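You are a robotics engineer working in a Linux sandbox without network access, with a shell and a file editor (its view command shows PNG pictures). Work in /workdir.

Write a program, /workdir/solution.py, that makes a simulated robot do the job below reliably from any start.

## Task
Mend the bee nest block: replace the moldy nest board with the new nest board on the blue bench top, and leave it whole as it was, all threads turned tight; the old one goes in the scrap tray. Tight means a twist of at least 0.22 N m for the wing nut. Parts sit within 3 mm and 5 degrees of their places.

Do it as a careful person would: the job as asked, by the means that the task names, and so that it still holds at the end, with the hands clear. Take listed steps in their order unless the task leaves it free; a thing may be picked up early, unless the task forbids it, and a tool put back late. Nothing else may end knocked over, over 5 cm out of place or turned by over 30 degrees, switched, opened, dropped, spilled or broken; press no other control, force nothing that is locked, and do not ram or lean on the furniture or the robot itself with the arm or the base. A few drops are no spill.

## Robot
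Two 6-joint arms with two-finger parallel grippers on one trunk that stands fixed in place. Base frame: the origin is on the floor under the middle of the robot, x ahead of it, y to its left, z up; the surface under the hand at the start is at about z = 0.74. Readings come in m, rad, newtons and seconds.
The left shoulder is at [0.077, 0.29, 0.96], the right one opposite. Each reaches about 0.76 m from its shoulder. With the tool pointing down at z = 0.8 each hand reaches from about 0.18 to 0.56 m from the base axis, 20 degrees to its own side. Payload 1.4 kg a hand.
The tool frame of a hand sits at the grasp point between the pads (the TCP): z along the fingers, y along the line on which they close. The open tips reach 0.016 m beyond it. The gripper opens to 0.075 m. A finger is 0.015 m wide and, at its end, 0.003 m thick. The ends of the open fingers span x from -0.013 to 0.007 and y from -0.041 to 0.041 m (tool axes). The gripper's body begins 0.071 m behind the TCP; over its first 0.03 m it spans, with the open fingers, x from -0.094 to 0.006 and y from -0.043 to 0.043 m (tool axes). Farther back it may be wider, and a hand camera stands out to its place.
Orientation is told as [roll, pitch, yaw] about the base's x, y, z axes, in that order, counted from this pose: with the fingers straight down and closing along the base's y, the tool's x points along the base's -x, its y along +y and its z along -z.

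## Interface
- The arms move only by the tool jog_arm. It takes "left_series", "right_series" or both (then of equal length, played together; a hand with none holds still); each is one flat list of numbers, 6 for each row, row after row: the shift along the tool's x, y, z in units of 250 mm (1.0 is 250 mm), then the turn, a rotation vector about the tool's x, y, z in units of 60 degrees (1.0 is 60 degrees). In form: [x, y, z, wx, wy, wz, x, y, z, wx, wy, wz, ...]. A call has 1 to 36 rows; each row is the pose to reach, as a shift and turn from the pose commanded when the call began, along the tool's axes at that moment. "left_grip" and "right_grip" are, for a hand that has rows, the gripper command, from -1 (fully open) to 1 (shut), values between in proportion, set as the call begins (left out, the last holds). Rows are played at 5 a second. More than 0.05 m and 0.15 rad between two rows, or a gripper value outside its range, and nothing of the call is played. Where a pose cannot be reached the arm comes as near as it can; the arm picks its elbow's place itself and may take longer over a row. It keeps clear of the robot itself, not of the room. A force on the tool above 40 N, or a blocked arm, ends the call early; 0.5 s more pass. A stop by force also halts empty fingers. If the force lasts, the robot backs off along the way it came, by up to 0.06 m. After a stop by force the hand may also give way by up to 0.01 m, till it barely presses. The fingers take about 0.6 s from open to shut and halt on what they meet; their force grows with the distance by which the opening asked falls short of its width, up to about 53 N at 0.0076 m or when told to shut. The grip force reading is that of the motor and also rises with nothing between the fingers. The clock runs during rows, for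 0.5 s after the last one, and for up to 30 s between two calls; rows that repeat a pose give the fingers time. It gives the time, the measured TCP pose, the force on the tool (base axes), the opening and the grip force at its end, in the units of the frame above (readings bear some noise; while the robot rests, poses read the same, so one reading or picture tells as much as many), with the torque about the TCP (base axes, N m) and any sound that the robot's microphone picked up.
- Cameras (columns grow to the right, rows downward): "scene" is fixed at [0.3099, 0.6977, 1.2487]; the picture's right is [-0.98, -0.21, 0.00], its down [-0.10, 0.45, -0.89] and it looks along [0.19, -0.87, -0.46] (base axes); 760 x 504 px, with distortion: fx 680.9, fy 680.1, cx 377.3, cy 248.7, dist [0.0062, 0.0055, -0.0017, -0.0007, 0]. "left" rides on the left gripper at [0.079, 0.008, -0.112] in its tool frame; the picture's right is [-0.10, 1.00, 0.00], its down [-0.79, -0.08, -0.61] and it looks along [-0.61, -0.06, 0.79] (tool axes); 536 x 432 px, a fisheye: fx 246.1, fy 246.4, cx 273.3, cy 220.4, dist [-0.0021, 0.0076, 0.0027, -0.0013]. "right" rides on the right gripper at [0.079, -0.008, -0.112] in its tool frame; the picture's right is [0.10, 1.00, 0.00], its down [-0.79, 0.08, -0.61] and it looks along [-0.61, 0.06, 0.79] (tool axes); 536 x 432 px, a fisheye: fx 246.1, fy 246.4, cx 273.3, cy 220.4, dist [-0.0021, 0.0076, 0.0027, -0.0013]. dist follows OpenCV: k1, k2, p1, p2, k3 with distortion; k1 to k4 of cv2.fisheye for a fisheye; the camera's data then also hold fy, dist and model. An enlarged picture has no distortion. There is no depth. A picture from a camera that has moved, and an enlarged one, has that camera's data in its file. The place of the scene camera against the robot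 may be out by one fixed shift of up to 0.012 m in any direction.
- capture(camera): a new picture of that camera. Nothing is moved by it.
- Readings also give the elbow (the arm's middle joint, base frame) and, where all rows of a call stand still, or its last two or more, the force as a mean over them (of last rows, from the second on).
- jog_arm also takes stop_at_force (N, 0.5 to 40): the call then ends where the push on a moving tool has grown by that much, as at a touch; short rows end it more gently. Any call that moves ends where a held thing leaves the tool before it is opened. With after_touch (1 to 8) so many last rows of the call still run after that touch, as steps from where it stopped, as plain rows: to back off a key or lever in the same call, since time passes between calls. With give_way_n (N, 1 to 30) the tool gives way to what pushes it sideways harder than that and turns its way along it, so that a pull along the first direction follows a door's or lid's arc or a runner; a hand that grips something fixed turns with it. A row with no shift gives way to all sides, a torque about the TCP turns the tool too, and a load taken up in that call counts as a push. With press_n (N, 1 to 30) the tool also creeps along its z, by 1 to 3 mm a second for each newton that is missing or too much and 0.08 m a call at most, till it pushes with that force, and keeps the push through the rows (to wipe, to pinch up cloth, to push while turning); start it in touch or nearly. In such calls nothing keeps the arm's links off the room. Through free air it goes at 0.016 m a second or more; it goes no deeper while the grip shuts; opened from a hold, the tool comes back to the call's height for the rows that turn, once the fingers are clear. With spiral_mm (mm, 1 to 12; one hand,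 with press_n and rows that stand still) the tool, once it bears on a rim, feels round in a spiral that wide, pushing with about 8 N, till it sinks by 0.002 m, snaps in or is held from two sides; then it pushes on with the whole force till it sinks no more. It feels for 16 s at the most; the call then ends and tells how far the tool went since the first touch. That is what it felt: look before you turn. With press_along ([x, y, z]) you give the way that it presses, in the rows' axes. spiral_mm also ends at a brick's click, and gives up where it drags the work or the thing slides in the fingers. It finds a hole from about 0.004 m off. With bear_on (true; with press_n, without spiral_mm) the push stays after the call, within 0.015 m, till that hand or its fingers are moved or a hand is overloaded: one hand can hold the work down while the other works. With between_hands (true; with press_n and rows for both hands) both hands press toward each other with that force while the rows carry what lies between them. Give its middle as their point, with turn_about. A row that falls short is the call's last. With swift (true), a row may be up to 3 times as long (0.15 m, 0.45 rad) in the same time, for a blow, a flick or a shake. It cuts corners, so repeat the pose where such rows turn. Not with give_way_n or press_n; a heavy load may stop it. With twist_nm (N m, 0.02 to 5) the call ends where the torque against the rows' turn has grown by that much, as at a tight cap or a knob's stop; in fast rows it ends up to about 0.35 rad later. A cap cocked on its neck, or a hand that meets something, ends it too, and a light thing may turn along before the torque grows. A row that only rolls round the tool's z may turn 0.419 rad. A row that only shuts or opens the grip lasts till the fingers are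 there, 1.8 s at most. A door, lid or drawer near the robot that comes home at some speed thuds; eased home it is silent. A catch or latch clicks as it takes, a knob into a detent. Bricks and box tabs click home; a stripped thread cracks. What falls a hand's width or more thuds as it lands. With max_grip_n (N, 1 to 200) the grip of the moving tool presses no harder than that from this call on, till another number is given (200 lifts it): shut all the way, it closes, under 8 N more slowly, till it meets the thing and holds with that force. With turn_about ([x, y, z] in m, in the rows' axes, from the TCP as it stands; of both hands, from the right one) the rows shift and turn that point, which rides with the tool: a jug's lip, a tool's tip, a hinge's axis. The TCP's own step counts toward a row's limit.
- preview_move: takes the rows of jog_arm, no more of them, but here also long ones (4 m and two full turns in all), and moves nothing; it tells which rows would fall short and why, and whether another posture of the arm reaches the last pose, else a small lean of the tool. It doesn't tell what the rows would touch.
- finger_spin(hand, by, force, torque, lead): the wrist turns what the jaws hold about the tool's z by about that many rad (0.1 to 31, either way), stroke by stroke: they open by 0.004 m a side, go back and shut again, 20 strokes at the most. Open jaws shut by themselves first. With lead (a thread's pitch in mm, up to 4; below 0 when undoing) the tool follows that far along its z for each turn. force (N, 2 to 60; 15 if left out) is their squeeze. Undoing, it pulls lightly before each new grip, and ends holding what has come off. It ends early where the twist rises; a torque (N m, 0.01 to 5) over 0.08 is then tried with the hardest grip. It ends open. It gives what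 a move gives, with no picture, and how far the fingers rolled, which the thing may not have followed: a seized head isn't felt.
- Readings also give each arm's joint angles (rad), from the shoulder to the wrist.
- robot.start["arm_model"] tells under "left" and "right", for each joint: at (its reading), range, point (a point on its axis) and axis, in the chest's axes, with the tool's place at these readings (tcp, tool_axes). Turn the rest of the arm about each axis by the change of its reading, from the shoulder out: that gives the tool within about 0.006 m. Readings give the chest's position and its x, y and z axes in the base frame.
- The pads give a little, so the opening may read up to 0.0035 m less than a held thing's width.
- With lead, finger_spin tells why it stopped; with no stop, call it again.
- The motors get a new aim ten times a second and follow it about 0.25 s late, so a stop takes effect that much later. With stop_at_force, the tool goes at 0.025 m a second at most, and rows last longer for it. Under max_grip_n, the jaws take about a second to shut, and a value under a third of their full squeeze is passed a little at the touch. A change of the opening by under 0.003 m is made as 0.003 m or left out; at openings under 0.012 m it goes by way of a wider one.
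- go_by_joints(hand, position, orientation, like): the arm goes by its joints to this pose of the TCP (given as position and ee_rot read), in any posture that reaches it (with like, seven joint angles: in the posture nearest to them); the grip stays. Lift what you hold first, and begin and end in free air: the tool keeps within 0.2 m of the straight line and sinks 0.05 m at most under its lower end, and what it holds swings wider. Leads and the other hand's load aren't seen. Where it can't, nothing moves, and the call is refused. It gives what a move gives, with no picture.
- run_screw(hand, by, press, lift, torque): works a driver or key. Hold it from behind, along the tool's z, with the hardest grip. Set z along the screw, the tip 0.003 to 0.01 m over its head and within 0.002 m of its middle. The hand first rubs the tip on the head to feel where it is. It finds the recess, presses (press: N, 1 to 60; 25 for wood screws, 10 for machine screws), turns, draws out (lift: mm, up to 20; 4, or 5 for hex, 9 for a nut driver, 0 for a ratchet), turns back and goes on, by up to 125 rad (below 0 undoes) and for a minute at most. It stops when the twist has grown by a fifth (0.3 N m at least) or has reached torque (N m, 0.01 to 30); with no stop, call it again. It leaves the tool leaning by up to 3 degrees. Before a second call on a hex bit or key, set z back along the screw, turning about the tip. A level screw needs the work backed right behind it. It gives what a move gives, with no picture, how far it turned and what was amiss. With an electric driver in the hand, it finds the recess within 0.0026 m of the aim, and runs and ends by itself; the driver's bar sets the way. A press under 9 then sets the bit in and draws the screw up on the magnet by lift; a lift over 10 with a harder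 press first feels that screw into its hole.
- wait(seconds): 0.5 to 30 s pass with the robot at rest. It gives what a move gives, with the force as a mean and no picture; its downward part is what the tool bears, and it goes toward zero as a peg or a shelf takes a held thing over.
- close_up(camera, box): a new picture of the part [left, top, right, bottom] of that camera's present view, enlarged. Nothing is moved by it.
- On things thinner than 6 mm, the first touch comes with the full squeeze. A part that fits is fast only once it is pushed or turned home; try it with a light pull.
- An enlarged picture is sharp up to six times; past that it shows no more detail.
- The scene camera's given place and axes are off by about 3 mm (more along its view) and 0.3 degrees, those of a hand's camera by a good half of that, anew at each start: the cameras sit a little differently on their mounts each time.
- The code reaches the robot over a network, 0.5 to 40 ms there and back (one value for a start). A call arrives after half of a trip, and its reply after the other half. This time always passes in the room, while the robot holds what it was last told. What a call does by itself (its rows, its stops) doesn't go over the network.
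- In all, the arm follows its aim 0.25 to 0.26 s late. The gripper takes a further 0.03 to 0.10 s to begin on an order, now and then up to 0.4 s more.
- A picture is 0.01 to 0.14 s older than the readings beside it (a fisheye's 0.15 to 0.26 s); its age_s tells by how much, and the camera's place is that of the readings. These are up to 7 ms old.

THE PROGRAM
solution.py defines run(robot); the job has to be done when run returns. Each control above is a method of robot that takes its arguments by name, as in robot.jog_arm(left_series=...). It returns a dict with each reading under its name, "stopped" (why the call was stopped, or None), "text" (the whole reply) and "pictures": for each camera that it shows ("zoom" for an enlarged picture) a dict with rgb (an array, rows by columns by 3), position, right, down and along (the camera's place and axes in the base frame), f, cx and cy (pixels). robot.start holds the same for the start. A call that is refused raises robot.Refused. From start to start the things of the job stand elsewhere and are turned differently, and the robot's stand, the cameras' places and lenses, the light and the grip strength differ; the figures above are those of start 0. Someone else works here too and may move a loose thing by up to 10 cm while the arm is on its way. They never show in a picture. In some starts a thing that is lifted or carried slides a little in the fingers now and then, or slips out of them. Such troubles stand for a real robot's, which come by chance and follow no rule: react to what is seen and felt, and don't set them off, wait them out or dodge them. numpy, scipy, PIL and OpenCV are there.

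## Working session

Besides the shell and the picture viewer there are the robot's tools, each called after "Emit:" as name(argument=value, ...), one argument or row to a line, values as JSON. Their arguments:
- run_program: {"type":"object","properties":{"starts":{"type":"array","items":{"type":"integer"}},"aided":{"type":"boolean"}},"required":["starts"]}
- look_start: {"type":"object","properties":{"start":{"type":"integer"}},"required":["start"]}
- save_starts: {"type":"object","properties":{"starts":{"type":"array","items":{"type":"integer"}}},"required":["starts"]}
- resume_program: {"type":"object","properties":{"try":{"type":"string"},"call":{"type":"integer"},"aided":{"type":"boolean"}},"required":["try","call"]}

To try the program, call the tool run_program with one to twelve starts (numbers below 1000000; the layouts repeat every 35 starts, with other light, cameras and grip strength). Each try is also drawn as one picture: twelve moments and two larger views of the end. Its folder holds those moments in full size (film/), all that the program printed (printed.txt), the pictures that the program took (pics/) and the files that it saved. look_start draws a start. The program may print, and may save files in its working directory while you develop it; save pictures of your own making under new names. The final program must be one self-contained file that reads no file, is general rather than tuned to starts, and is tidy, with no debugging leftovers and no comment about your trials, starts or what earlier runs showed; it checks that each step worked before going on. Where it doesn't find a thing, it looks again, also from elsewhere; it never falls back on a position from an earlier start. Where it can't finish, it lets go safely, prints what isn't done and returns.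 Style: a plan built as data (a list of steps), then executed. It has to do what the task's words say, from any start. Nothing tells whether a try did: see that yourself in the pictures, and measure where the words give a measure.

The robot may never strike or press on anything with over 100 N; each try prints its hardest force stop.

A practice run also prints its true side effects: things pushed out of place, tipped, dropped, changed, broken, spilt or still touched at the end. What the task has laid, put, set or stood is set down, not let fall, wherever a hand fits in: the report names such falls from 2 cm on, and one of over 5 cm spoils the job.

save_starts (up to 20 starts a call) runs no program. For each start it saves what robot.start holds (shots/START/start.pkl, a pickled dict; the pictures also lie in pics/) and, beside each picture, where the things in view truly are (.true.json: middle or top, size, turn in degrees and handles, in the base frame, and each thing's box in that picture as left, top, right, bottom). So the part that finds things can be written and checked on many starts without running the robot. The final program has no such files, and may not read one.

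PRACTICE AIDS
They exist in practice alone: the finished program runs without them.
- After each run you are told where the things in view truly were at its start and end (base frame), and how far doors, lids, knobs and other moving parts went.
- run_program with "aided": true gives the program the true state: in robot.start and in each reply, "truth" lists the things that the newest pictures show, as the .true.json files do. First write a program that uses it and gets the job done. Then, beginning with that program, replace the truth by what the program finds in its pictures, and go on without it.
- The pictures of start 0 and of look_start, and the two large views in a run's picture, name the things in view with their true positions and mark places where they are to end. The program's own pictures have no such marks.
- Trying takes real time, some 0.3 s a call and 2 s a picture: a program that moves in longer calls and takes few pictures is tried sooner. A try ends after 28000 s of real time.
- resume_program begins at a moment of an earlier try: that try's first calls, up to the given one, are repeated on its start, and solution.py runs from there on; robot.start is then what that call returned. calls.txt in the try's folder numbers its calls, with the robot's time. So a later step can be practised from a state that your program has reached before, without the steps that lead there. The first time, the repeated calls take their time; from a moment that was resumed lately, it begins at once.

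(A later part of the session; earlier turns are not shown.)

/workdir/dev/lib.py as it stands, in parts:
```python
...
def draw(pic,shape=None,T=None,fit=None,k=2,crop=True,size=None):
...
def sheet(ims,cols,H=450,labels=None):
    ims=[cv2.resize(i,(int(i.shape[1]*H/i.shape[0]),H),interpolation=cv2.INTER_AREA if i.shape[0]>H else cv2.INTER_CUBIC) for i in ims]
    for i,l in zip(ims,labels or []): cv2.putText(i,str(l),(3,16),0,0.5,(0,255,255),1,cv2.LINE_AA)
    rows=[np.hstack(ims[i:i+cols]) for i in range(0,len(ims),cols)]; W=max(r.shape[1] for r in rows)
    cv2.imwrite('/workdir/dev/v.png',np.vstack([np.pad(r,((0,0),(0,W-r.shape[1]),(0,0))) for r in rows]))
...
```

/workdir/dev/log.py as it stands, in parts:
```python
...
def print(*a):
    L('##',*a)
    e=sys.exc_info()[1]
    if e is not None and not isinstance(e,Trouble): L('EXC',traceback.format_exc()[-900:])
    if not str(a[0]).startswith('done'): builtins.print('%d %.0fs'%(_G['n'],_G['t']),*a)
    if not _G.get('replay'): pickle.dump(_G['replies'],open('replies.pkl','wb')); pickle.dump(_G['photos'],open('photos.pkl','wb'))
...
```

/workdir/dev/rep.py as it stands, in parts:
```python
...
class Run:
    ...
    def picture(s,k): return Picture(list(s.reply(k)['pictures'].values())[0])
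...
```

```bash
cd /workdir; cat dev/src/i_*; cat dev/log.py; cat dev/rep.py; cat dev/mk.py
```

```text
# ---------------------------------------------------------------- the job

LOOKOUTS = [(0.3, 0.17, 0), (0.27, 0.34, 20), (0.33, 0.06, -22), (0.36, 0.25, 0), (0.2, 0.14, -15)]
TRAY_SPOTS = [(0, 0), (12, 0), (-12, 0), (0, 10), (0, -10), (10, 10), (-10, 10), (10, -10), (-10, -10)]
ATTEMPTS = 6


class Job(Hands):
    """The steps of the plan. Each can be run again after a trouble, and goes on from where things are."""

    def __init__(self, robot):
        super().__init__(robot)
        self.moldy = None
        self.home = Place(self.belief, np.eye(4))

    def look_from(self, arm, lookout):
        x, y, yaw = lookout
        self.open_hand(arm)
        self.travel(arm, hand_over(level(x, y * arm.sign, 0.99, yaw * DEG * arm.sign), 17 * DEG))
        return self.look_round(arm)

    def survey(self):
        """Find every thing and the free room on the bench, from more lookouts if need be."""
        shots = []
        for lookouts in (LOOKOUTS[:2], LOOKOUTS[2:]):
            if not shots or self.lost() or not all(arm.calibrated for arm in self.arms):
                shots += [(arm, self.look_from(arm, lookout)) for arm in self.arms for lookout in lookouts]
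        self.check_found()
        self.map = Map([arm.view(*shot) for arm, shot in shots], self.standing())

    def check_found(self):
        if self.lost():
            raise Trouble("cannot find " + " or ".join(thing.name for thing in self.lost()))

    def dark_board(self):
        """The board in the block whose side is far darker than the others, if there is one."""
        for lookout in LOOKOUTS:
            for arm in self.arms[::-1]:
                self.look_from(arm, lookout)
                eye = inv(self.block.pose()) @ arm.camera()
                if abs(eye[1, 3]) > 0.1 and self.locate(arm, self.foot, 1 * MM):
                    shades = self.shades(arm)
                    return self.layers[shades.argmin()] if np.diff(np.sort(shades))[0] > 0.4 else None
        raise Trouble("cannot see the side of the block")

    def find_moldy(self):
        self.moldy = self.dark_board()
        if self.moldy is None:
            raise Trouble("no board looks moldy")
        self.moldy.name, self.moldy.hue, self.new.seat = "the moldy board", None, self.moldy.seat
        self.belief.copy(self.block.index, self.home.index)

    def bring_block_near(self):
        goal = self.best_work_pose()
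        if distance(goal, self.block.pose()) > 5 * MM:
            self.shift_block(Place(self.belief, goal))

    def take_off_nut(self, nut):
        if nut.base is self.block:
            Wrench(self, nut).unscrew()
        if nut.base in self.arms:
            self.set_down(nut, self.best_spot(nut, arms=[nut.base])[3])

    def lay_aside(self, layer, support):
        """Move a layer from the rods onto the one that was laid aside before it, or else to a free spot."""
        on_top = support and raised(support.pose(), support.size[2])
        if layer.base is not self.block and layer.base not in self.arms:
            if self.height_of(layer) < 2 * MM or support and distance(layer.pose(), on_top) < 15 * MM:
                return
        merit = -1
        if support:
            merit, arm, grasp, target = self.best_transfer(layer, both_ways(on_top), support.base)
        if merit < 0.1:
            _, arm, grasp, target = self.best_spot(layer, (self.block.pose() @ layer.seat)[None], self.block)
        self.take(arm, layer, grasp)
        self.set_down(layer, target)

    def in_tray(self, board):
        return board.base not in self.arms and self.height_of(board) < 10 * MM and self.tray.is_under(board.corners())

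    def scrap(self, board):
        if self.in_tray(board):
            return
        spots = np.vstack([both_ways(level(x * MM, 0, TRAY_FLOOR, yaw * DEG)) for x, yaw in TRAY_SPOTS])
        target = self.bring(board, self.tray.pose() @ spots, self.tray.base)
        arm, spot = board.base, inv(self.tray.pose()) @ target
        self.travel(arm, raised(target, 70 * MM) @ inv(board.offset))
        self.look(arm, self.tray, 3 * MM)
        self.set_down(board, self.tray.pose() @ spot)
        if not self.in_tray(board):
            raise Trouble(f"{board.name} is not in the tray")

    def is_seated(self, layer):
        return layer.base is self.block and abs(self.height_of(layer) - layer.seat[2, 3]) < 3 * MM

    def put_on(self, layer):
        if self.is_seated(layer):
            return
        seat = self.block.pose() @ layer.seat
        target = self.bring(layer, both_ways(seat) if layer is self.new else seat[None], self.block)
        arm = layer.base
        self.thread(layer, target, layer.seat[2, 3])
        if self.height_of(layer) - layer.seat[2, 3] > 3 * MM:
            raise Trouble(f"{layer.name} is not down on its seat")
        arm.relax()
        arm.grip(FULL_OPENING)
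        layer.attach(self.block, layer.seat)
        self.withdraw(arm, self.headroom(seat, self.block))
        self.look(arm, self.foot)

    def fetch_nut(self, wrench):
        """Get a loose nut into the hand that is to turn it, by way of the other hand if need be."""
        nut, arm = wrench.nut, wrench.arm
        grasps = np.array([wrench.grasp, level(0, 0, 0, np.pi) @ wrench.grasp])

        def merits():
            return self.merit(nut.pose()[None], grasps, nut.base)[self.arms.index(arm), :, 0]

        if nut.base is arm:
            return
        if nut.base in self.arms or merits().max() < 0:
            _, other, grasp, spot = self.best_spot(nut, wrench.nut_at(0, 0)[None], self.block, [arm])
            self.take(other, nut, grasp)
            self.set_down(nut, spot)
        self.take(arm, nut, grasps[merits().argmax()])

    def screw_on(self, nut):
        wrench = Wrench(self, nut)
        if nut.base is self.block:
            wrench.come(TIGHTEN)
        else:
            self.fetch_nut(wrench)
            wrench.start_thread()
        wrench.run_down()
        wrench.leave()

    def tighten(self, nut):
        wrench = Wrench(self, nut)
        wrench.come(TIGHTEN)
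        wrench.tighten()
        wrench.leave()

    def return_block(self):
        for _ in range(3):
            if np.abs(carry(self.block.pose(), box(FOOT)) - carry(self.home.pose(), box(FOOT))).max() < 2.5 * MM:
                return
            self.shift_block(self.home)
        if distance(self.block.pose(), self.home.pose()) > 15 * MM:
            raise Trouble("the block is not back in its place")

    def inspect(self):
        if self.dark_board():
            raise Trouble("there is still a dark board in the block")

    def free_hand(self, arm):
        """Take a hand up from whatever it was at, with its part if it still has it and that comes along."""
        arm.relax()
        part = self.held(arm)
        if part and self.in_fingers(part) and self.is_over_rods(part) and self.height_of(part) < ROD_TOP:
            try:
                self.glide(part, ROD_TOP + 3 * MM)
            except Trouble:
                self.lose(part)
        elif part and not self.in_fingers(part):
            self.lose(part)
        if not self.held(arm):
            self.open_hand(arm)
        if arm.pose()[2, 3] < 0.92:
            self.withdraw(arm, 0.92 - arm.pose()[2, 3])

    def recover(self):
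        """After a trouble: free the hands, and find what is not where it was."""
        for arm in self.arms:
            self.free_hand(arm)
        at_home = self.foot.missing and distance(self.block.pose(), self.home.pose()) < 15 * MM
        free = sorted((arm for arm in self.arms if not self.held(arm)), key=lambda arm: arm.pose()[2, 3])
        self.block.loosen(2 * MM)
        if self.lost():
            self.look_round(free[0])
        for lookouts, arm in itertools.product((LOOKOUTS[:2], LOOKOUTS[2:]), free) if self.map else ():
            for lookout in lookouts:
                if self.lost():
                    self.look_from(arm, lookout)
        if at_home and distance(self.block.pose(), self.home.pose()) > 30 * MM:
            self.belief.copy(self.block.index, self.home.index)
        if self.map:
            self.check_found()

    def stand_clear(self):
        """Put down whatever is still held, and take both hands away."""
        for arm in self.arms:
            self.free_hand(arm)
        for arm in self.arms:
            if self.held(arm):
                self.set_down(self.held(arm), self.best_spot(self.held(arm), arms=[arm])[3])
            self.park(arm)


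def first_steps(job):
    return [("find the things on the bench", job.survey),
            ("tell which board is moldy", job.find_moldy)]


def repair_steps(job):
    above = job.layers[:job.layers.index(job.moldy):-1]
    return [("bring the block within easy reach", job.bring_block_near),
            *[(f"take off {nut.name}", job.take_off_nut, nut) for nut in job.nuts],
            *[(f"lay {layer.name} aside", job.lay_aside, layer, support)
              for layer, support in zip(above, [None, *above])],
            ("put the moldy board in the scrap tray", job.scrap, job.moldy),
            *[(f"put {layer.name} on the block", job.put_on, layer) for layer in [job.new, *above[::-1]]],
            *[(f"screw {nut.name} on", job.screw_on, nut) for nut in job.nuts],
            *[(f"tighten {nut.name}", job.tighten, nut) for nut in job.nuts],
            *[(f"check that {nut.name} is still tight", job.tighten, nut) for nut in job.nuts],
            ("put the block back in its place", job.return_block),
            ("look the block over", job.inspect)]


def last_steps(job):
    return [("take the hands away", job.stand_clear)]


def execute(job, plan):
    """Run the steps in their order, each until it has worked; tells whether all of them did."""
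    for k, (what, action, *things) in enumerate(plan):
        for attempt in range(ATTEMPTS):
            try:
                if attempt and action != job.stand_clear:
                    job.recover()
                action(*things)
                print("done:", what)
                break
            except Exception as trouble:
                print(f"trying to {what}: {trouble}")
        else:
            print("not done:", "; ".join(step[0] for step in plan[k:]))
            return False
    return True


def run(robot):
    job = Job(robot)
    mended = execute(job, first_steps(job)) and execute(job, repair_steps(job))
    execute(job, last_steps(job))
    print("The nest block is mended." if mended else "The nest block is not mended.")
# ---- development logging (never part of the final program)
import sys, pickle, time, traceback, builtins
np.set_printoptions(precision=1,suppress=True,linewidth=220)
_G={'photos':[],'t':0.0,'n':0,'replies':[],'f':None,'truth':{},'t0':time.time(),'job':None}
def L(*a):
    if _G['f'] is None: _G['f']=open(_G.get('logname','log.txt'),'w')
    builtins.print('%4d %6.1f'%(_G['n'],_G['t']),*a,file=_G['f'],flush=True)
def print(*a):
    L('##',*a)
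    e=sys.exc_info()[1]
    if e is not None and not isinstance(e,Trouble): L('EXC',traceback.format_exc()[-900:])
    if not str(a[0]).startswith('done'): builtins.print('%d %.0fs'%(_G['n'],_G['t']),*a)
    if not _G.get('replay'): pickle.dump(_G['replies'],open('replies.pkl','wb')); pickle.dump(_G['photos'],open('photos.pkl','wb'))
class _Rec:
    def __init__(s,r): s.r=r; s.Refused=r.Refused; s.start=r.start; _G['replies'].append(('start',{},r.start))
    def __getattr__(s,name):
        def call(**k):
            try: rep=getattr(s.r,name)(**k)
            except s.r.Refused as e:
                _G['replies'].append((name,k,str(e))); L('REFUSED',name,e); raise
            _G['n']+=1; _G['t']=rep.get('t',_G['t'])
            slim={a:b for a,b in rep.items() if a!='pictures'}
            slim['pictures']={c:{**{a:b for a,b in p.items() if a!='rgb'},'sum':int(np.asarray(p['rgb'],np.int64).sum())} for c,p in rep.get('pictures',{}).items()}
            _G['replies'].append((name,k,slim))
            if rep.get('truth'): _G['truth']=rep['truth']
            if rep.get('stopped'): L('STOP',rep['stopped'][:150])
            for l in rep.get('text','').split('\n'):
                if any(w in l for w in('sound','hear','thud','click','crack')): L('SOUND',l[:150])
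            return rep
        return call
def _fmt(T): return '(%.1f %.1f %.1f | %.1f t%.1f)'%(*(T[:3,3]*1e3),yaw_of(T)/DEG,tilt_of(T)/DEG)
def _true(thing):
    key={'foot':'foot','board':'nest board','roof':'roof','nut':'wing nut','tray':'scrap tray'}[thing.kind]
    if thing.base is None: return ''
    c=carry(thing.pose(),[[0,0,(ROD_TOP if thing.kind=='foot' else thing.size[2])/2]])[0]
    T=[t for t in _G['truth'] if key in t['name'] and 'centre' in t]
    if not T: return ''
    t=min(T,key=lambda t:np.linalg.norm(t['centre']-c))
    return 'TRUE d%s yaw %.0f tilt %s'%((t['centre']-c)*1e3,wrap((t['yaw']+(0 if thing.kind=='nut' else 90))*DEG-yaw_of(thing.pose()),np.pi)/DEG,t['tilt'])
def _wrap(cls,name,after=None,before=None):
    f=getattr(cls,name)
    def g(s,*a,**k):
        x=before(s,*a,**k) if before else None
        r=f(s,*a,**k)
        if after: after(s,r,x,*a,**k)
        return r
    setattr(cls,name,g)
_fs=fit_shape
def fit_shape(picture,shape,guesses,spread):
    r=_fs(picture,shape,guesses,spread); _G.setdefault('fits',[]).append((r,picture,shape,guesses[0])); return r
def _fit_after(s,r,x,arm,thing,T,spread,*a,**k):
    F=[f for f in _G['fits'] if f[0]]; b=max(F,key=lambda f:f[0].quality,default=None)
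    L('   fit',thing.name,arm.side[0],*(('q %.2f n %d'%(b[0].quality,len(b[0].hits)),'d',as_six(inv(b[3])@b[0].pose)*1e3,'sd',np.sqrt(np.diag(b[0].covariance))*1e3) if b else ['none']),'' if r else 'FAILED')
    if 'hook' in _G: _G['hook'](s,arm,thing,T,spread,b,r)
_wrap(Scene,'fit',_fit_after,lambda s,*a,**k:_G.__setitem__('fits',[]))
_wrap(Scene,'learn',lambda s,r,x,arm,thing,fit:L('   learn s %.0f'%s.belief.surprise,_fmt(thing.pose()),_true(thing),'' if r else 'REJECTED'))
_wrap(Scene,'gauge_held',lambda s,r,x,p,*a:L('  held',p.name,'moved',as_six(inv(x)@p.offset)*1e3,'w %.1f'%(p.base.opening*1e3),_fmt(p.pose()),_true(p)),lambda s,p,*a:p.offset)
_wrap(Scene,'gauge_nut',lambda s,r,x,arm,n,**k:L('  nut rise %.2f'%((n.offset[2,3]-SEAT)*1e3),'yaw %.0f'%(yaw_of(n.pose())/DEG),_true(n)))
_wrap(Scene,'shades',lambda s,r,x,arm:L('shades',np.round(r*100)))
_wrap(Arm,'find_fingers',lambda s,r,x:L('fingers',s.side,r,s.belief.mean[s.mount]*1e3))
_wrap(Arm,'line',lambda s,r,x,goal,*a,**k:L('    line',s.side[0],'go',x,'err',twist(goal,s.pose())*1e3),lambda s,goal,*a,**k:twist(s.pose(),goal)[:3]*1e3)
_wrap(Arm,'dip',lambda s,r,x,d:L('    dip %.1f went'%(d*1e3),twist(x,s.pose())*1e3),lambda s,d:s.pose())
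_wrap(Arm,'grip',lambda s,r,x,o:L('    grip %.0f -> %.1f'%(o*1e3,s.opening*1e3),'F',s.reply[s.side+'_gripper_force'],'moved',twist(x,s.pose())*1e3),lambda s,o:s.pose())
_wrap(Hands,'travel',lambda s,r,x,arm,goal:L('  travel',arm.side[0],_fmt(arm.pose()),'err',twist(goal,arm.pose())*1e3))
def _lu(s,r,x,p,aim):
    arm=p.base; land=inv(s.block.pose())@arm.chain.forward(arm.dipped(r))@p.offset
    L('  line_up calls',_G['n']-x,'drop %.1f'%(r*1e3),'aim',aim*1e3,'landing',_fmt(land))
_wrap(Hands,'line_up',_lu,lambda s,*a:_G['n'])
_wrap(Planner,'best_transfer',lambda s,r,x,p,*a,**k:L(' transfer',p.name,'%.2f'%r[0],*((r[1].side,'grasp',_fmt(r[2]),_fmt(r[3])) if r[1] else ())))
_wrap(Planner,'best_spot',lambda s,r,x,p,*a,**k:L(' spot',p.name,'%.2f'%r[0],r[1].side,'grasp',_fmt(r[2]),_fmt(r[3])))
_wrap(Planner,'best_work_pose',lambda s,r,x:L(' work pose',_fmt(s.block.pose()),_fmt(r),'%.2f'%s.work_merit(r)))
_wrap(Wrench,'turn',lambda s,r,x,h,pace,push,**k:L('  turn %.0f -> %.0f'%(x/DEG,s.heading()/DEG),'push',push,'T %.2f'%s.arm.twist,'w %.1f'%(s.arm.opening*1e3),'err',twist(s.tool(s.heading(),s.rise()),s.arm.pose())*1e3,'' if r else 'TWIST'),lambda s,*a,**k:s.heading())
_wrap(Wrench,'is_free',lambda s,r,x,held:L('  free?',r,'%.1f'%(((s.arm.pose()@held)[2,3]-BENCH_Z-SEAT)*1e3)))
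def _photo(s,r,x,*a,**k):
    j=_G['job']; _G['photos'].append(dict(k=len(_G['replies'])-1,side=s.side,camera=s.camera(),tool=s.pose(),opening=s.opening,whole=not a,things={t.name:(t.kind,t.pose(),t.base is j.block,t.base in j.arms) for t in j.known()}))
_wrap(Arm,'photo',_photo)
_wrap(Scene,'spot',lambda s,r,x,arm,t,v:L(' spot?',t.name,arm.side,r,_fmt(t.pose()) if r else '',_true(t) if r else ''))
_wrap(Scene,'spot_on_rods',lambda s,r,x,arm,t:L(' on rods?',t.name,r,_fmt(t.pose()),_true(t)))
_wrap(Scene,'lose',lambda s,r,x,t:L(' lose',t.name,_fmt(x),'->',_fmt(t.pose()),'block' if t.base is s.block else ''),lambda s,t:t.pose())
_wrap(Job,'__init__',lambda s,r,x,robot:_G.__setitem__('job',s))
_run=run
def run(robot):
    try: _run(_Rec(robot))
    except Exception:
        print('CRASH',traceback.format_exc()[-700:])
    print('end real %.0f s'%(time.time()-_G['t0']))
# replay helpers
import sys,os; sys.path.insert(0,'/workdir/dev')
from lib import *
import builtins
class Stop(BaseException): pass
class Run:
    def __init__(s,name):
        s.dir=f'/workdir/runs/{name}'; s.R=pickle.load(open(s.dir+'/replies.pkl','rb'))
        s.files=sorted(glob.glob(s.dir+'/pics/*.png'),key=lambda f:int(os.path.basename(f).split('_')[0]))
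        s.bysum={}; s.next=0
    def rgb(s,total,cam):
        while total not in s.bysum and s.next<len(s.files):
            f=s.files[s.next]; s.next+=1; s.bysum[int(cv2.imread(f).sum(dtype=np.int64))]=f
        return cv2.imread(s.bysum[total])[...,::-1].copy()
    def reply(s,k):
        name,args,rep=s.R[k]
        if isinstance(rep,str) or k==0: return rep
        rep=dict(rep); rep['pictures']={c:({**p,'rgb':s.rgb(p['sum'],c)} if name in('capture','close_up') else p) for c,p in rep['pictures'].items()}
        return rep
    def picture(s,k): return Picture(list(s.reply(k)['pictures'].values())[0])
    def replay(s,upto,source=None,hook=None):
        """runs the try's own program up to a call; gives its globals"""
        run=s
        class Robot:
            class Refused(Exception): pass
            start=run.R[0][2]; k=0
            def __getattr__(r,name):
                def call(**a):
                    r.k+=1
                    if r.k>upto or r.k>=len(run.R): raise Stop()
                    if run.R[r.k][0]!=name: builtins.print('diverged at',r.k,name,run.R[r.k][0]); raise Stop()
                    rep=run.reply(r.k)
                    if isinstance(rep,str): raise r.Refused(rep)
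                    return rep
                return call
        G={}; exec(compile(source or open(s.dir+'/solution.py').read(),'sol','exec'),G)
        G['_G'].update(replay=True,logname='/tmp/replay_log.txt')
        if hook: hook(G)
        try: G['run'](Robot())
        except Stop: pass
        return G
#!/usr/bin/env python3
# mk.py [extra files...] -> solution.py
import glob,sys
s=''.join(open(f).read() for f in sorted(glob.glob('/workdir/dev/src/*.py')))
for f in sys.argv[1:]: s+='\n'+open(f).read()
compile(s,'solution.py','exec'); open('/workdir/solution.py','w').write(s); print(len(s.splitlines()),'lines')
```

```bash
cd /workdir/runs/017_start0; ls; cat printed.txt | head -40; awk '$1>=80 && $1<=125' log.txt | cut -c1-220
```

```text
calls.txt
film
film.png
log.txt
photos.pkl
pics
printed.txt
replies.pkl
solution.py
116 200s trying to take off wing nut 1: the block is not where it was
125 207s trying to take off wing nut 1: cannot make out wing nut 1 on its rod
266 288s trying to take off wing nut 1: cannot find wing nut 1
408 372s trying to take off wing nut 1: cannot find wing nut 1
547 458s trying to take off wing nut 1: cannot find wing nut 1
689 551s trying to take off wing nut 1: cannot find wing nut 1
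689 551s not done: take off wing nut 1; take off wing nut 2; lay the roof aside; lay nest board 5 aside; lay nest board 4 aside; put the moldy board in the scrap tray; put the new nest board on the block; put nest board 4 on the block; put nest board 5 on the block; put the roof on the block; screw wing nut 1 on; screw wing nut 2 on; tighten wing nut 1; tighten wing nut 2; check that wing nut 1 is still tight; check that wing nut 2 is still tight; put the block back in its place; look the block over
692 561s The nest block is not mended.
692 561s end real 1294 s
  80  132.4    fit the block l q 0.71 n 273 d [ 0.1 -0.3 -0.1 -0.3 -0.2 -0.9] sd [0.1 0.1 0.2 0.7 0.8 0.7] 
  80  132.4    learn s 0 (451.2 28.0 740.0 | 59.2 t0.0) TRUE d[ 3.8  7.  -0.5] yaw 1 tilt 0 
  80  132.4    fit wing nut 1 l q 0.67 n 126 d [ 0.3  0.1 -0.1 -1.9  1.8 -4.5] sd [0.4 0.1 0.5 4.6 4.8 2.8] 
  80  132.4   nut rise 3.88 yaw 44 TRUE d[ 3.1  8.2 -0.4] yaw 1 tilt 0
  81  133.9     grip 9 -> 12.0 F 18.8 moved [ 0.4 -0.3 -0.4 -1.3 -1.9 -0.1]
  82  138.2   turn -90 -> 90 push 0.0 T -0.06 w 12.0 err [ 0.8 -0.1 -1.1  0.8 -0.7 -0. ] 
  83  139.5     grip 75 -> 75.0 F 0.0 moved [-0.  -0.1  0.  -0.6  0.3 -0.1]
  85  143.0    fit the block l q 0.69 n 274 d [-0.1 -0.   0.2 -0.6 -0.   0.5] sd [0.1 0.1 0.2 0.7 0.8 0.7] 
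  85  143.0    learn s 0 (451.1 28.0 740.0 | 59.2 t0.0) TRUE d[ 3.9  8.  -0.5] yaw 1 tilt 0 
  85  143.0    fit wing nut 1 l q 0.67 n 126 d [-0.3 -0.1  0.1  2.  -1.6  5.2] sd [0.4 0.1 0.5 4.6 4.8 2.9] 
  85  143.0   nut rise 4.45 yaw -136 TRUE d[ 3.2  8.1 -0.9] yaw 1 tilt 0
  86  144.5     grip 9 -> 12.0 F 20.2 moved [ 0.1 -0.2 -0.  -0.3 -0.3 -3.5]
  87  148.8   turn -90 -> 90 push 0.0 T -0.07 w 12.0 err [ 0.8 -0.2 -0.9 -3.9 -0.2  0. ] 
  88  150.1     grip 75 -> 74.7 F 0.1 moved [-0.1 -0.   0.  -0.4  0.4  0.1]
  90  153.6    fit the block l q 0.71 n 269 d [ 0.1  0.1  0.2  0.9  0.1 -1.3] sd [0.1 0.1 0.2 0.7 0.8 0.7] 
  90  153.6    learn s 0 (451.2 28.0 740.0 | 59.1 t0.0) TRUE d[ 3.8  7.  -0.5] yaw 1 tilt 0 
  90  153.6    fit wing nut 1 l q 0.66 n 128 d [ 0.2  0.  -0.  -1.7  2.3  1.6] sd [0.4 0.1 0.5 4.6 4.8 2.9] 
  90  153.6   nut rise 4.91 yaw 44 TRUE d[ 3.   8.2 -0.4] yaw 1 tilt 0
  91  155.1     grip 9 -> 12.0 F 17.7 moved [-0.  -0.  -0.   0.1 -0.1 -0.1]
  92  159.4   turn -90 -> 90 push 2.5 T 0.00 w 12.0 err [ 0.7 -0.6  0.1 -2.2 -2.2  0. ] 
  92  159.4   free? False 5.7
  93  160.7     grip 75 -> 75.0 F 0.1 moved [ 0.2  0.1  0.7  0.1 -1.8  0.1]
  95  164.2    fit the block l q 0.70 n 275 d [ 0.1 -0.3  0.  -0.8  0.7  2.8] sd [0.1 0.1 0.2 0.7 0.8 0.7] 
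  95  164.2    learn s 0 (451.3 28.1 740.0 | 59.3 t0.0) TRUE d[ 3.7  7.9 -0.5] yaw 1 tilt 0 
  95  164.2    fit wing nut 1 l q 0.63 n 129 d [-0.3 -0.1 -0.   1.5 -2.  -8.2] sd [0.4 0.1 0.5 4.6 4.8 2.9] 
  95  164.2   nut rise 5.37 yaw -136 TRUE d[ 3.   8.  -0.9] yaw 1 tilt 0
  96  165.7     grip 9 -> 12.0 F 20.8 moved [-0.4  0.2 -0.5  1.4  1.4 -0.4]
  97  170.0   turn -90 -> 90 push 2.5 T -0.06 w 12.0 err [-0.1  0.2 -0.3  0.6 -1.7 -0. ] 
  97  170.0   free? False 6.4
  98  171.3     grip 75 -> 74.7 F 0.1 moved [ 0.  -0.1 -0.  -0.8 -0.   0. ]
 100  174.8    fit the block l q 0.70 n 270 d [ 0.4  0.6 -0.   0.7  0.3  3. ] sd [0.1 0.1 0.2 0.7 0.8 0.7] 
 100  174.8    learn s 0 (451.2 28.5 740.0 | 59.4 t0.0) TRUE d[ 3.8  7.5 -0.5] yaw 1 tilt 0 
 100  174.8    fit wing nut 1 l q 0.63 n 129 d [ 0.3  0.1  0.  -2.5  2.2  2.5] sd [0.4 0.1 0.5 4.6 4.8 2.9] 
 100  174.8   nut rise 5.88 yaw 44 TRUE d[ 3.3  8.6 -0.4] yaw 1 tilt 0
 101  176.2     line l go [-2.5  1.8  0.2] err [ 1.3 -1.1  0.5 -5.2 -5.6 -0.2]
 102  177.5     line l go [-1.3  1.1 -0.5] err [-0.4  0.4  0.5  1.6  1.1 -0.2]
 103  178.8     grip 9 -> 12.0 F 20.6 moved [ 0.4 -0.3  0.7 -1.7 -2.7 -0. ]
 104  183.2   turn -90 -> 90 push 2.5 T -0.02 w 12.0 err [  0.7   0.5   8.9  -8.9 -12.7   0. ] 
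 105  183.2    fit the block l q 0.31 n 122 d [ 0.2 -0.6 -0.  -0.8 11.9 -8.7] sd [0.5 0.1 0.3 1.4 4.5 1.2] FAILED
 105  183.2   free? False 14.1
 106  184.5     grip 75 -> 74.7 F 0.0 moved [ 0.2 -0.   0.6 -0.3 -0.5  0.3]
 108  188.1    fit the block l q 0.64 n 271 d [ 0.7  1.8  0.2  0.8 -1.2 -8.1] sd [0.1 0.1 0.2 0.9 0.9 0.9] 
 108  188.1    learn s 3 (450.3 29.4 740.0 | 59.0 t0.0) TRUE d[ 4.7  7.6 -0.5] yaw 1 tilt 0 
 108  188.1    fit wing nut 1 l q 0.59 n 129 d [-0.4 -0.  -0.1  1.8 -2.8  5.3] sd [0.4 0.1 0.5 4.6 4.9 2.8] 
 108  188.1   nut rise 6.31 yaw -136 TRUE d[ 3.8  7.9 -0.8] yaw 1 tilt 0
 109  189.5     line l go [-2.2  1.7 -0.2] err [-0.  -0.4  0.8 -2.4 -2.6 -1.8]
 110  190.8     grip 9 -> 12.0 F 19.3 moved [ 0.4  0.1 -0.   1.1 -2.  -0.1]
 111  195.1   turn -90 -> 90 push 2.5 T -0.04 w 12.0 err [  1.6  -0.6   9.8 -11.9 -18.3   0. ] 
 112  195.1    fit the block l q 0.07 n 125 d [ 4.4  1.  -0.  11.9 18.4 -2.8] sd [ 1.   0.6  1.1  5.6 10.7  4.7] FAILED
 112  195.1   free? False 15.9
 113  196.5     grip 75 -> 74.7 F 0.0 moved [-0.5  0.4 -1.   1.3  2.1  0.2]
 115  200.0    fit the block l q 0.06 n 274 d [-0.6 -0.7 -0.7 -3.6  3.1  1.7] sd [0.3 0.3 0.8 2.8 3.3 3.3] FAILED
 116  200.0    fit the block l q 0.11 n 249 d [  5.3 -16.    0.4  20.2  14.2 -36.2] sd [0.3 0.4 0.7 3.7 3.2 4.9] FAILED
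 116  200.0 ## trying to take off wing nut 1: the block is not where it was
 118  203.3     line l go [ 0.   0.  41.7] err [ 1.  -0.7  1.6 -4.8 -8.2 -1.1]
 121  204.2    fit the block l q 0.09 n 316 d [ -4.5 -30.7  -4.6   4.3  45.2  12.3] sd [0.3 0.3 0.7 2.7 3.6 2.5] FAILED
 122  204.2    fit the block l q 0.63 n 447 d [ -3.   -3.5  -0.7   4.9   0.  207. ] sd [0.1 0.1 0.3 1.3 1.5 1. ] 
 122  204.2    learn s 1 (488.6 16.6 740.0 | 96.8 t0.0) TRUE d[ 4.4  8.4 -0.5] yaw 1 tilt 0 
 122  204.2  spot? the block left True (488.6 16.6 740.0 | 96.8 t0.0) TRUE d[ 4.4  8.4 -0.5] yaw 1 tilt 0
 123  207.1   travel l (483.5 75.7 917.4 | 81.2 t169.8) err [ 1.5 -0.5  2.8 -5.2 -8.7 -3. ]
 124  207.1    fit the block l q 0.66 n 406 d [ 0.4 -0.2  0.3 -2.2  0.2  2.6] sd [0.1 0.1 0.2 1.2 1.2 0.9] 
 124  207.1    learn s 1 (488.1 16.9 740.0 | 97.0 t0.0) TRUE d[ 4.9  8.1 -0.5] yaw 1 tilt 0 
 125  207.1    fit the block l q 0.63 n 364 d [ 0.2  0.1  0.1  0.9 -0.4  0.5] sd [0.1 0.1 0.2 0.7 0.9 0.5] 
 125  207.1    learn s 0 (488.2 17.0 740.0 | 97.0 t0.0) TRUE d[ 4.8  8.  -0.5] yaw 1 tilt 0 
 125  207.1    fit wing nut 1 l q 0.15 n 131 d [  1.6  -0.2   5.3   1.3   0.1 440.4] sd [ 0.8  0.2  1.2  5.7  5.8 10. ] FAILED
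 125  207.1 ## trying to take off wing nut 1: cannot make out wing nut 1 on its rod
```

```bash
cd /workdir/dev; cat lib.py; cat r4.py; sed -n 100,118p ../runs/017_start0/calls.txt | cut -c1-200
```

```text
import glob,os,pickle,json,time
_d=os.path.dirname(os.path.abspath(__file__))
for _f in sorted(glob.glob(_d+'/src/*.py')): exec(compile(open(_f).read(),_f,'exec'),globals())
np.set_printoptions(precision=2,suppress=True,linewidth=200)
R0=np.diag([-1.,1,-1])
def toolpose(r,h): return pose(r[h+'_position'],Rotation.from_euler('xyz',r[h+'_ee_rot']).as_matrix()@R0)
def tpose(t,along=90): return level(t['centre'][0],t['centre'][1],t['foot_top_z'][0],(t['yaw']+along)*DEG)
def draw(pic,shape=None,T=None,fit=None,k=2,crop=True,size=None):
    im=cv2.resize(pic.rgb.clip(0,255).astype('u1')[...,::-1],None,fx=k,fy=k,interpolation=cv2.INTER_CUBIC).copy(); U=[]
    def dots(u,cols):
        for p,c in zip(u,cols): cv2.circle(im,tuple(int(v) for v in ((p+.5)*k-.5)*16),16,c,-1,cv2.LINE_AA,4)
        U.append(u)
    if T is not None:
        try: u=Edges(pic,shape,T).pixels; dots(u,[(255,255,0)]*len(u))
        except Trouble: pass
    for f in ([] if fit is None else fit if isinstance(fit,list) else [fit]):
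        if f is not None: dots(f.edges.pixels,[(0,255,0) if h>.4 else (255,0,255) for h in f.hits])
    if crop and U:
        u=np.vstack(U)*k; c=(u.min(0)+u.max(0))/2; r=(u.max(0)-u.min(0)).max()/2+15
        im=cv2.getRectSubPix(im,(int(2*r),int(2*r)),tuple(map(float,c.round())))
    return im
def sheet(ims,cols,H=450,labels=None):
    ims=[cv2.resize(i,(int(i.shape[1]*H/i.shape[0]),H),interpolation=cv2.INTER_AREA if i.shape[0]>H else cv2.INTER_CUBIC) for i in ims]
    for i,l in zip(ims,labels or []): cv2.putText(i,str(l),(3,16),0,0.5,(0,255,255),1,cv2.LINE_AA)
    rows=[np.hstack(ims[i:i+cols]) for i in range(0,len(ims),cols)]; W=max(r.shape[1] for r in rows)
    cv2.imwrite('/workdir/dev/v.png',np.vstack([np.pad(r,((0,0),(0,W-r.shape[1]),(0,0))) for r in rows]))
def loadpic(f):
    d=json.load(open(f[:-4]+'.json')); d['rgb']=cv2.imread(f)[...,::-1].copy()
    for k in('dist',): 
        if k in d: d[k]=np.array(d[k])
    return Picture(d)
def truths(s):
    T={}
    for c in ['scene','left','right']:
        for t in json.load(open(f'/workdir/shots/{s}/pics/000_{c}.true.json'))['things']:
            if 'centre' in t: T[(t['name'],tuple(t['centre']))]=t
    return list(T.values())
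def layout(s):
    T=truths(s%35); g=lambda t:level(*t['centre'][:2],BENCH_Z,(t['yaw']+90)*DEG)
    return dict(foot=[g(t) for t in T if t['name']=='nest block foot'][0],board=[g(t) for t in T if t['name']=='nest board' and t['centre'][2]<.75][0],tray=[g(t) for t in T if t['name']=='scrap tray'][0])
from rep import *
name=sys.argv[1]; r=Run(name); out=[]
def hook(G):
    g=G['_G']
    def h(s,arm,thing,T,spread,b,res):
        if thing.kind=='nut' and res is not None and thing.base is s.block:
            tr=[t for t in g['truth'] if 'wing nut' in t['name'] and 'centre' in t]; c=thing.pose()[:3,3]
            t=min(tr,key=lambda t:np.linalg.norm(t['centre']-c)) if tr else None
            out.append(dict(n=g['n'],nut=thing.name,eye=inv(s.block.pose())@arm.camera(),fit=res.pose,q=res.quality,x=thing.seat[0,3],true=t and t['centre'][2],cov=res.covariance,pred=thing.offset))
    g['hook']=h
r.replay(10**6,hook=hook); pickle.dump(out,open(f'/tmp/nuts_{name}.pkl','wb'))
100 174.8 s close_up
101 176.2 s jog_arm
102 177.5 s jog_arm
103 178.8 s jog_arm
104 183.2 s jog_arm
105 183.2 s close_up
106 184.5 s jog_arm
107 188.1 s jog_arm
108 188.1 s close_up
109 189.5 s jog_arm
110 190.8 s jog_arm
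111 195.1 s jog_arm
112 195.1 s close_up
113 196.5 s jog_arm
114 200.0 s jog_arm
115 200.0 s close_up
116 200.2 s close_up
117 201.2 s jog_arm
118 203.3 s jog_arm
```

```bash
cd /workdir/dev; cat > /tmp/a.py <<'E'
from rep import *
r=Run('017_start0')
ks=[100,105,108,112,115,116,121,125]
sheet([draw(r.picture(k),k=1) for k in ks],4,H=400,labels=ks)
for k in range(100,116):
    n,a,rep=r.R[k]
    if n=='jog_arm': print(k,rep['left_force'],rep['left_wrist_torque'],rep['left_width'],rep.get('stopped'),[ (t['name'],t['centre'],t['yaw'],t['tilt']) for t in rep.get('truth',[]) if 'foot' in t['name'] or 'wing' in t['name']])
    else: print(k,n,[ (t['name'][:6],t['centre'],t['yaw'],t['tilt']) for t in rep.get('truth',[]) if 'foot' in t['name'] or 'wing' in t['name']])
E
PYTHONPATH=. python3 /tmp/a.py
```

```text
Traceback (most recent call last):
  File "/tmp/a.py", line 1, in <module>
    from rep import *
  File "/workdir/dev/rep.py", line 3, in <module>
    from lib import *
  File "/workdir/dev/lib.py", line 3, in <module>
    for _f in sorted(glob.glob(_d+'/src/*.py')): exec(compile(open(_f).read(),_f,'exec'),globals())
                                                 ~~~~^^^^^^^^^^^^^^^^^^^^^^^^^^^^^^^^^^^^^^^^^^^^^^
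  File "/workdir/dev/src/a_geom.py", line 4, in <module>
    import cv2
ModuleNotFoundError: No module named 'cv2'
```

View /workdir/dev/v.png

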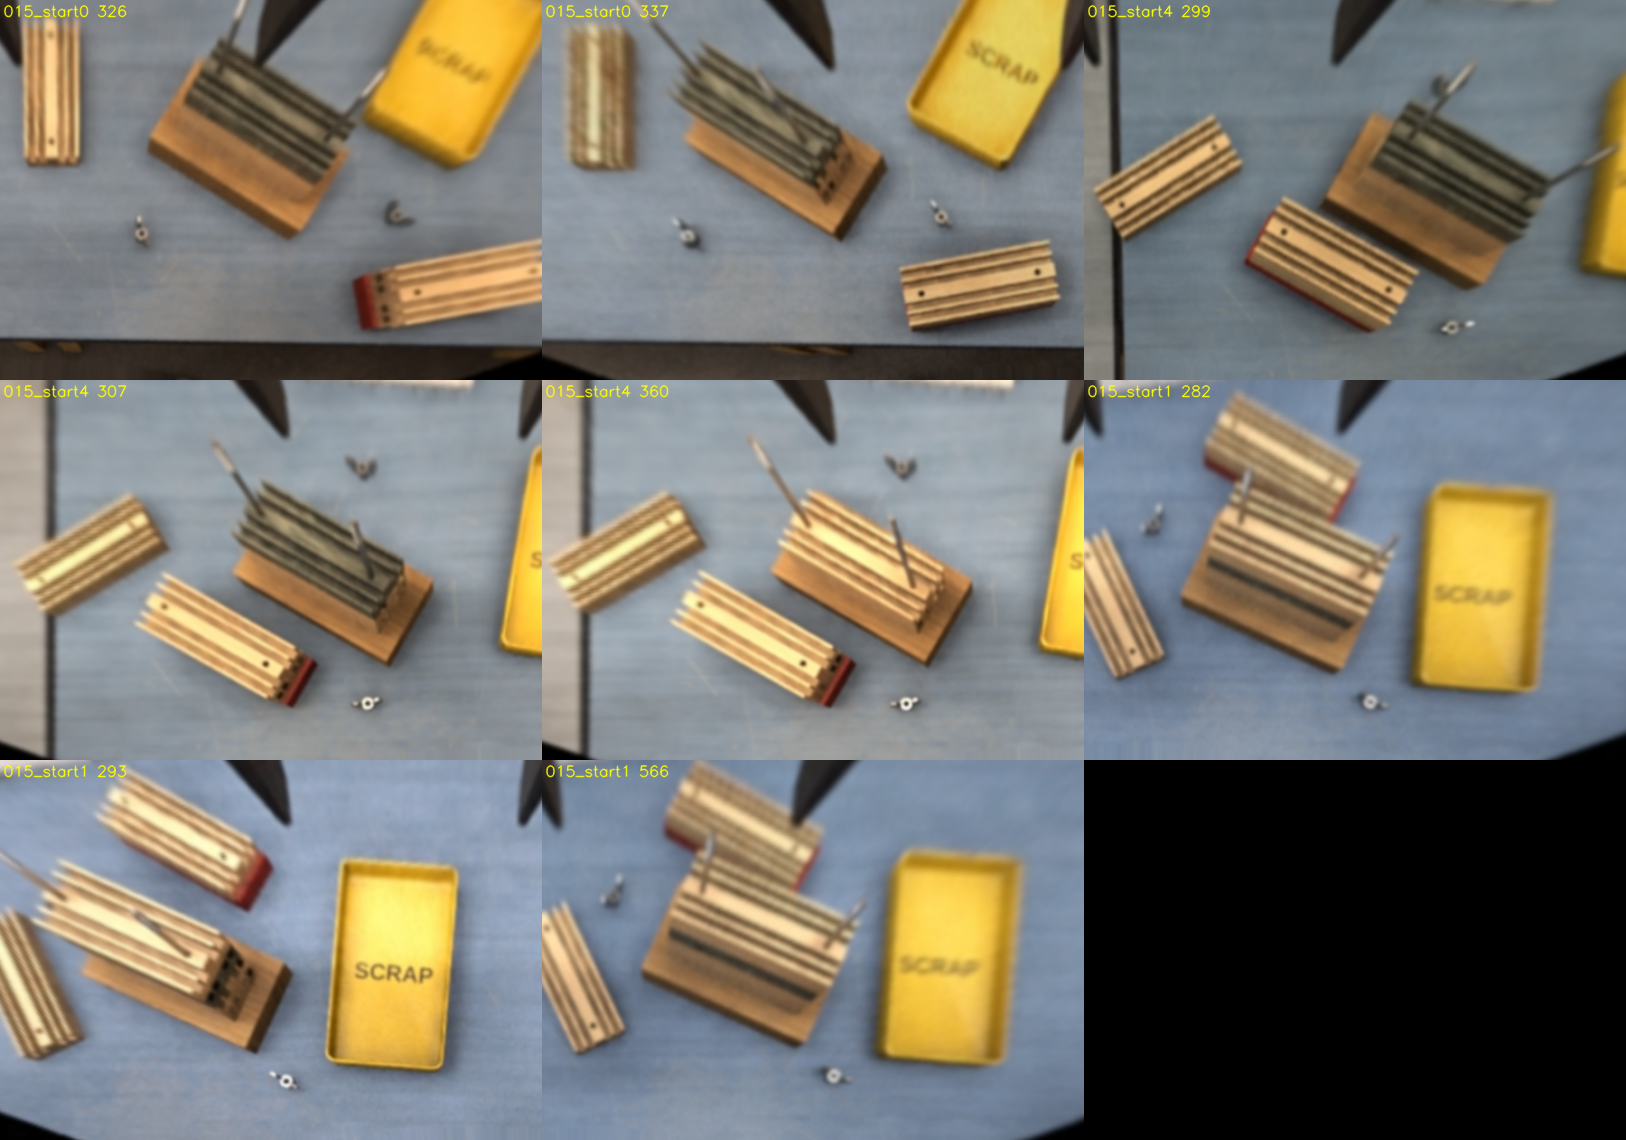

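```bash
cd /workdir/dev; cp /tmp/a.py a.py; python3 a.py
```

```text
100 close_up [('wing n', [0.427, -0.014, 0.862], -30.0, 0), ('wing n', [0.484, 0.087, 0.868], -135.0, 0), ('nest b', [0.455, 0.036, 0.804], -30.0, 0)]
101 [3.5, -2.2, 1.1] [-0.05, 0.04, -0.01] 0.0747 None [('wing nut', [0.427, -0.014, 0.862], -30.0, 0), ('wing nut', [0.484, 0.087, 0.868], -135.0, 0), ('nest block foot', [0.455, 0.036, 0.804], -30.0, 0)]
102 [-1.0, -0.3, -0.3] [0.01, 0.01, 0.0] 0.0747 None [('wing nut', [0.427, -0.014, 0.862], -30.0, 0), ('wing nut', [0.484, 0.087, 0.868], -135.0, 0), ('nest block foot', [0.455, 0.036, 0.804], -30.0, 0)]
103 [2.8, -1.7, 1.3] [-0.03, 0.04, -0.02] 0.012 None [('wing nut', [0.427, -0.014, 0.862], -30.0, 0), ('wing nut', [0.484, 0.087, 0.868], -135.0, 0), ('nest block foot', [0.455, 0.036, 0.804], -30.0, 0)]
104 [-1.3, -0.1, -1.6] [-0.02, -0.03, -0.02] 0.012 None [('wing nut', [0.425, -0.013, 0.862], -31.0, 0), ('wing nut', [0.484, 0.088, 0.877], 45.0, 1), ('nest block foot', [0.455, 0.037, 0.804], -30.0, 0)]
105 close_up [('wing n', [0.425, -0.013, 0.862], -31.0, 0), ('wing n', [0.484, 0.088, 0.877], 45.0, 1), ('nest b', [0.455, 0.037, 0.804], -30.0, 0)]
106 [-2.1, 1.0, -0.4] [-0.04, 0.01, 0.02] 0.0747 None [('wing nut', [0.425, -0.013, 0.862], -31.0, 0), ('wing nut', [0.484, 0.087, 0.868], 45.0, 0), ('nest block foot', [0.455, 0.037, 0.804], -30.0, 0)]
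107 [4.8, -2.3, 0.1] [0.07, -0.02, 0.02] 0.0747 None [('wing nut', [0.425, -0.013, 0.862], -31.0, 0), ('wing nut', [0.484, 0.087, 0.868], 45.0, 0), ('nest block foot', [0.455, 0.037, 0.804], -30.0, 0)]
108 close_up [('wing n', [0.425, -0.013, 0.862], -31.0, 0), ('wing n', [0.484, 0.087, 0.868], 45.0, 0), ('nest b', [0.455, 0.037, 0.804], -30.0, 0)]
109 [4.4, -2.2, 0.3] [0.02, 0.03, 0.03] 0.0747 None [('wing nut', [0.425, -0.013, 0.862], -31.0, 0), ('wing nut', [0.484, 0.087, 0.868], 45.0, 0), ('nest block foot', [0.455, 0.037, 0.804], -30.0, 0)]
110 [0.1, 0.1, -0.1] [-0.02, 0.06, -0.01] 0.012 None [('wing nut', [0.425, -0.013, 0.862], -31.0, 0), ('wing nut', [0.484, 0.087, 0.868], 45.0, 0), ('nest block foot', [0.455, 0.037, 0.804], -30.0, 0)]
111 [3.0, -2.8, 1.1] [0.01, 0.01, -0.04] 0.012 None [('wing nut', [0.5, -0.033, 0.862], 7.0, 0), ('wing nut', [0.484, 0.088, 0.878], -137.0, 2), ('nest block foot', [0.493, 0.025, 0.804], 8.0, 0)]
112 close_up [('wing n', [0.5, -0.033, 0.862], 7.0, 0), ('wing n', [0.484, 0.088, 0.878], -137.0, 2), ('nest b', [0.493, 0.025, 0.804], 8.0, 0)]
113 [-3.3, 0.9, -0.7] [-0.02, -0.02, -0.01] 0.0747 None [('wing nut', [0.5, -0.033, 0.862], 7.0, 0), ('wing nut', [0.473, 0.09, 0.859], -148.0, 90), ('nest block foot', [0.493, 0.025, 0.804], 8.0, 0)]
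114 [2.7, -2.2, 0.4] [0.01, -0.02, 0.04] 0.0747 None [('wing nut', [0.5, -0.033, 0.862], 7.0, 0), ('wing nut', [0.473, 0.09, 0.859], -148.0, 90), ('nest block foot', [0.493, 0.025, 0.804], 8.0, 0)]
115 close_up [('wing n', [0.5, -0.033, 0.862], 7.0, 0), ('wing n', [0.473, 0.09, 0.859], -148.0, 90), ('nest b', [0.493, 0.025, 0.804], 8.0, 0)]
```

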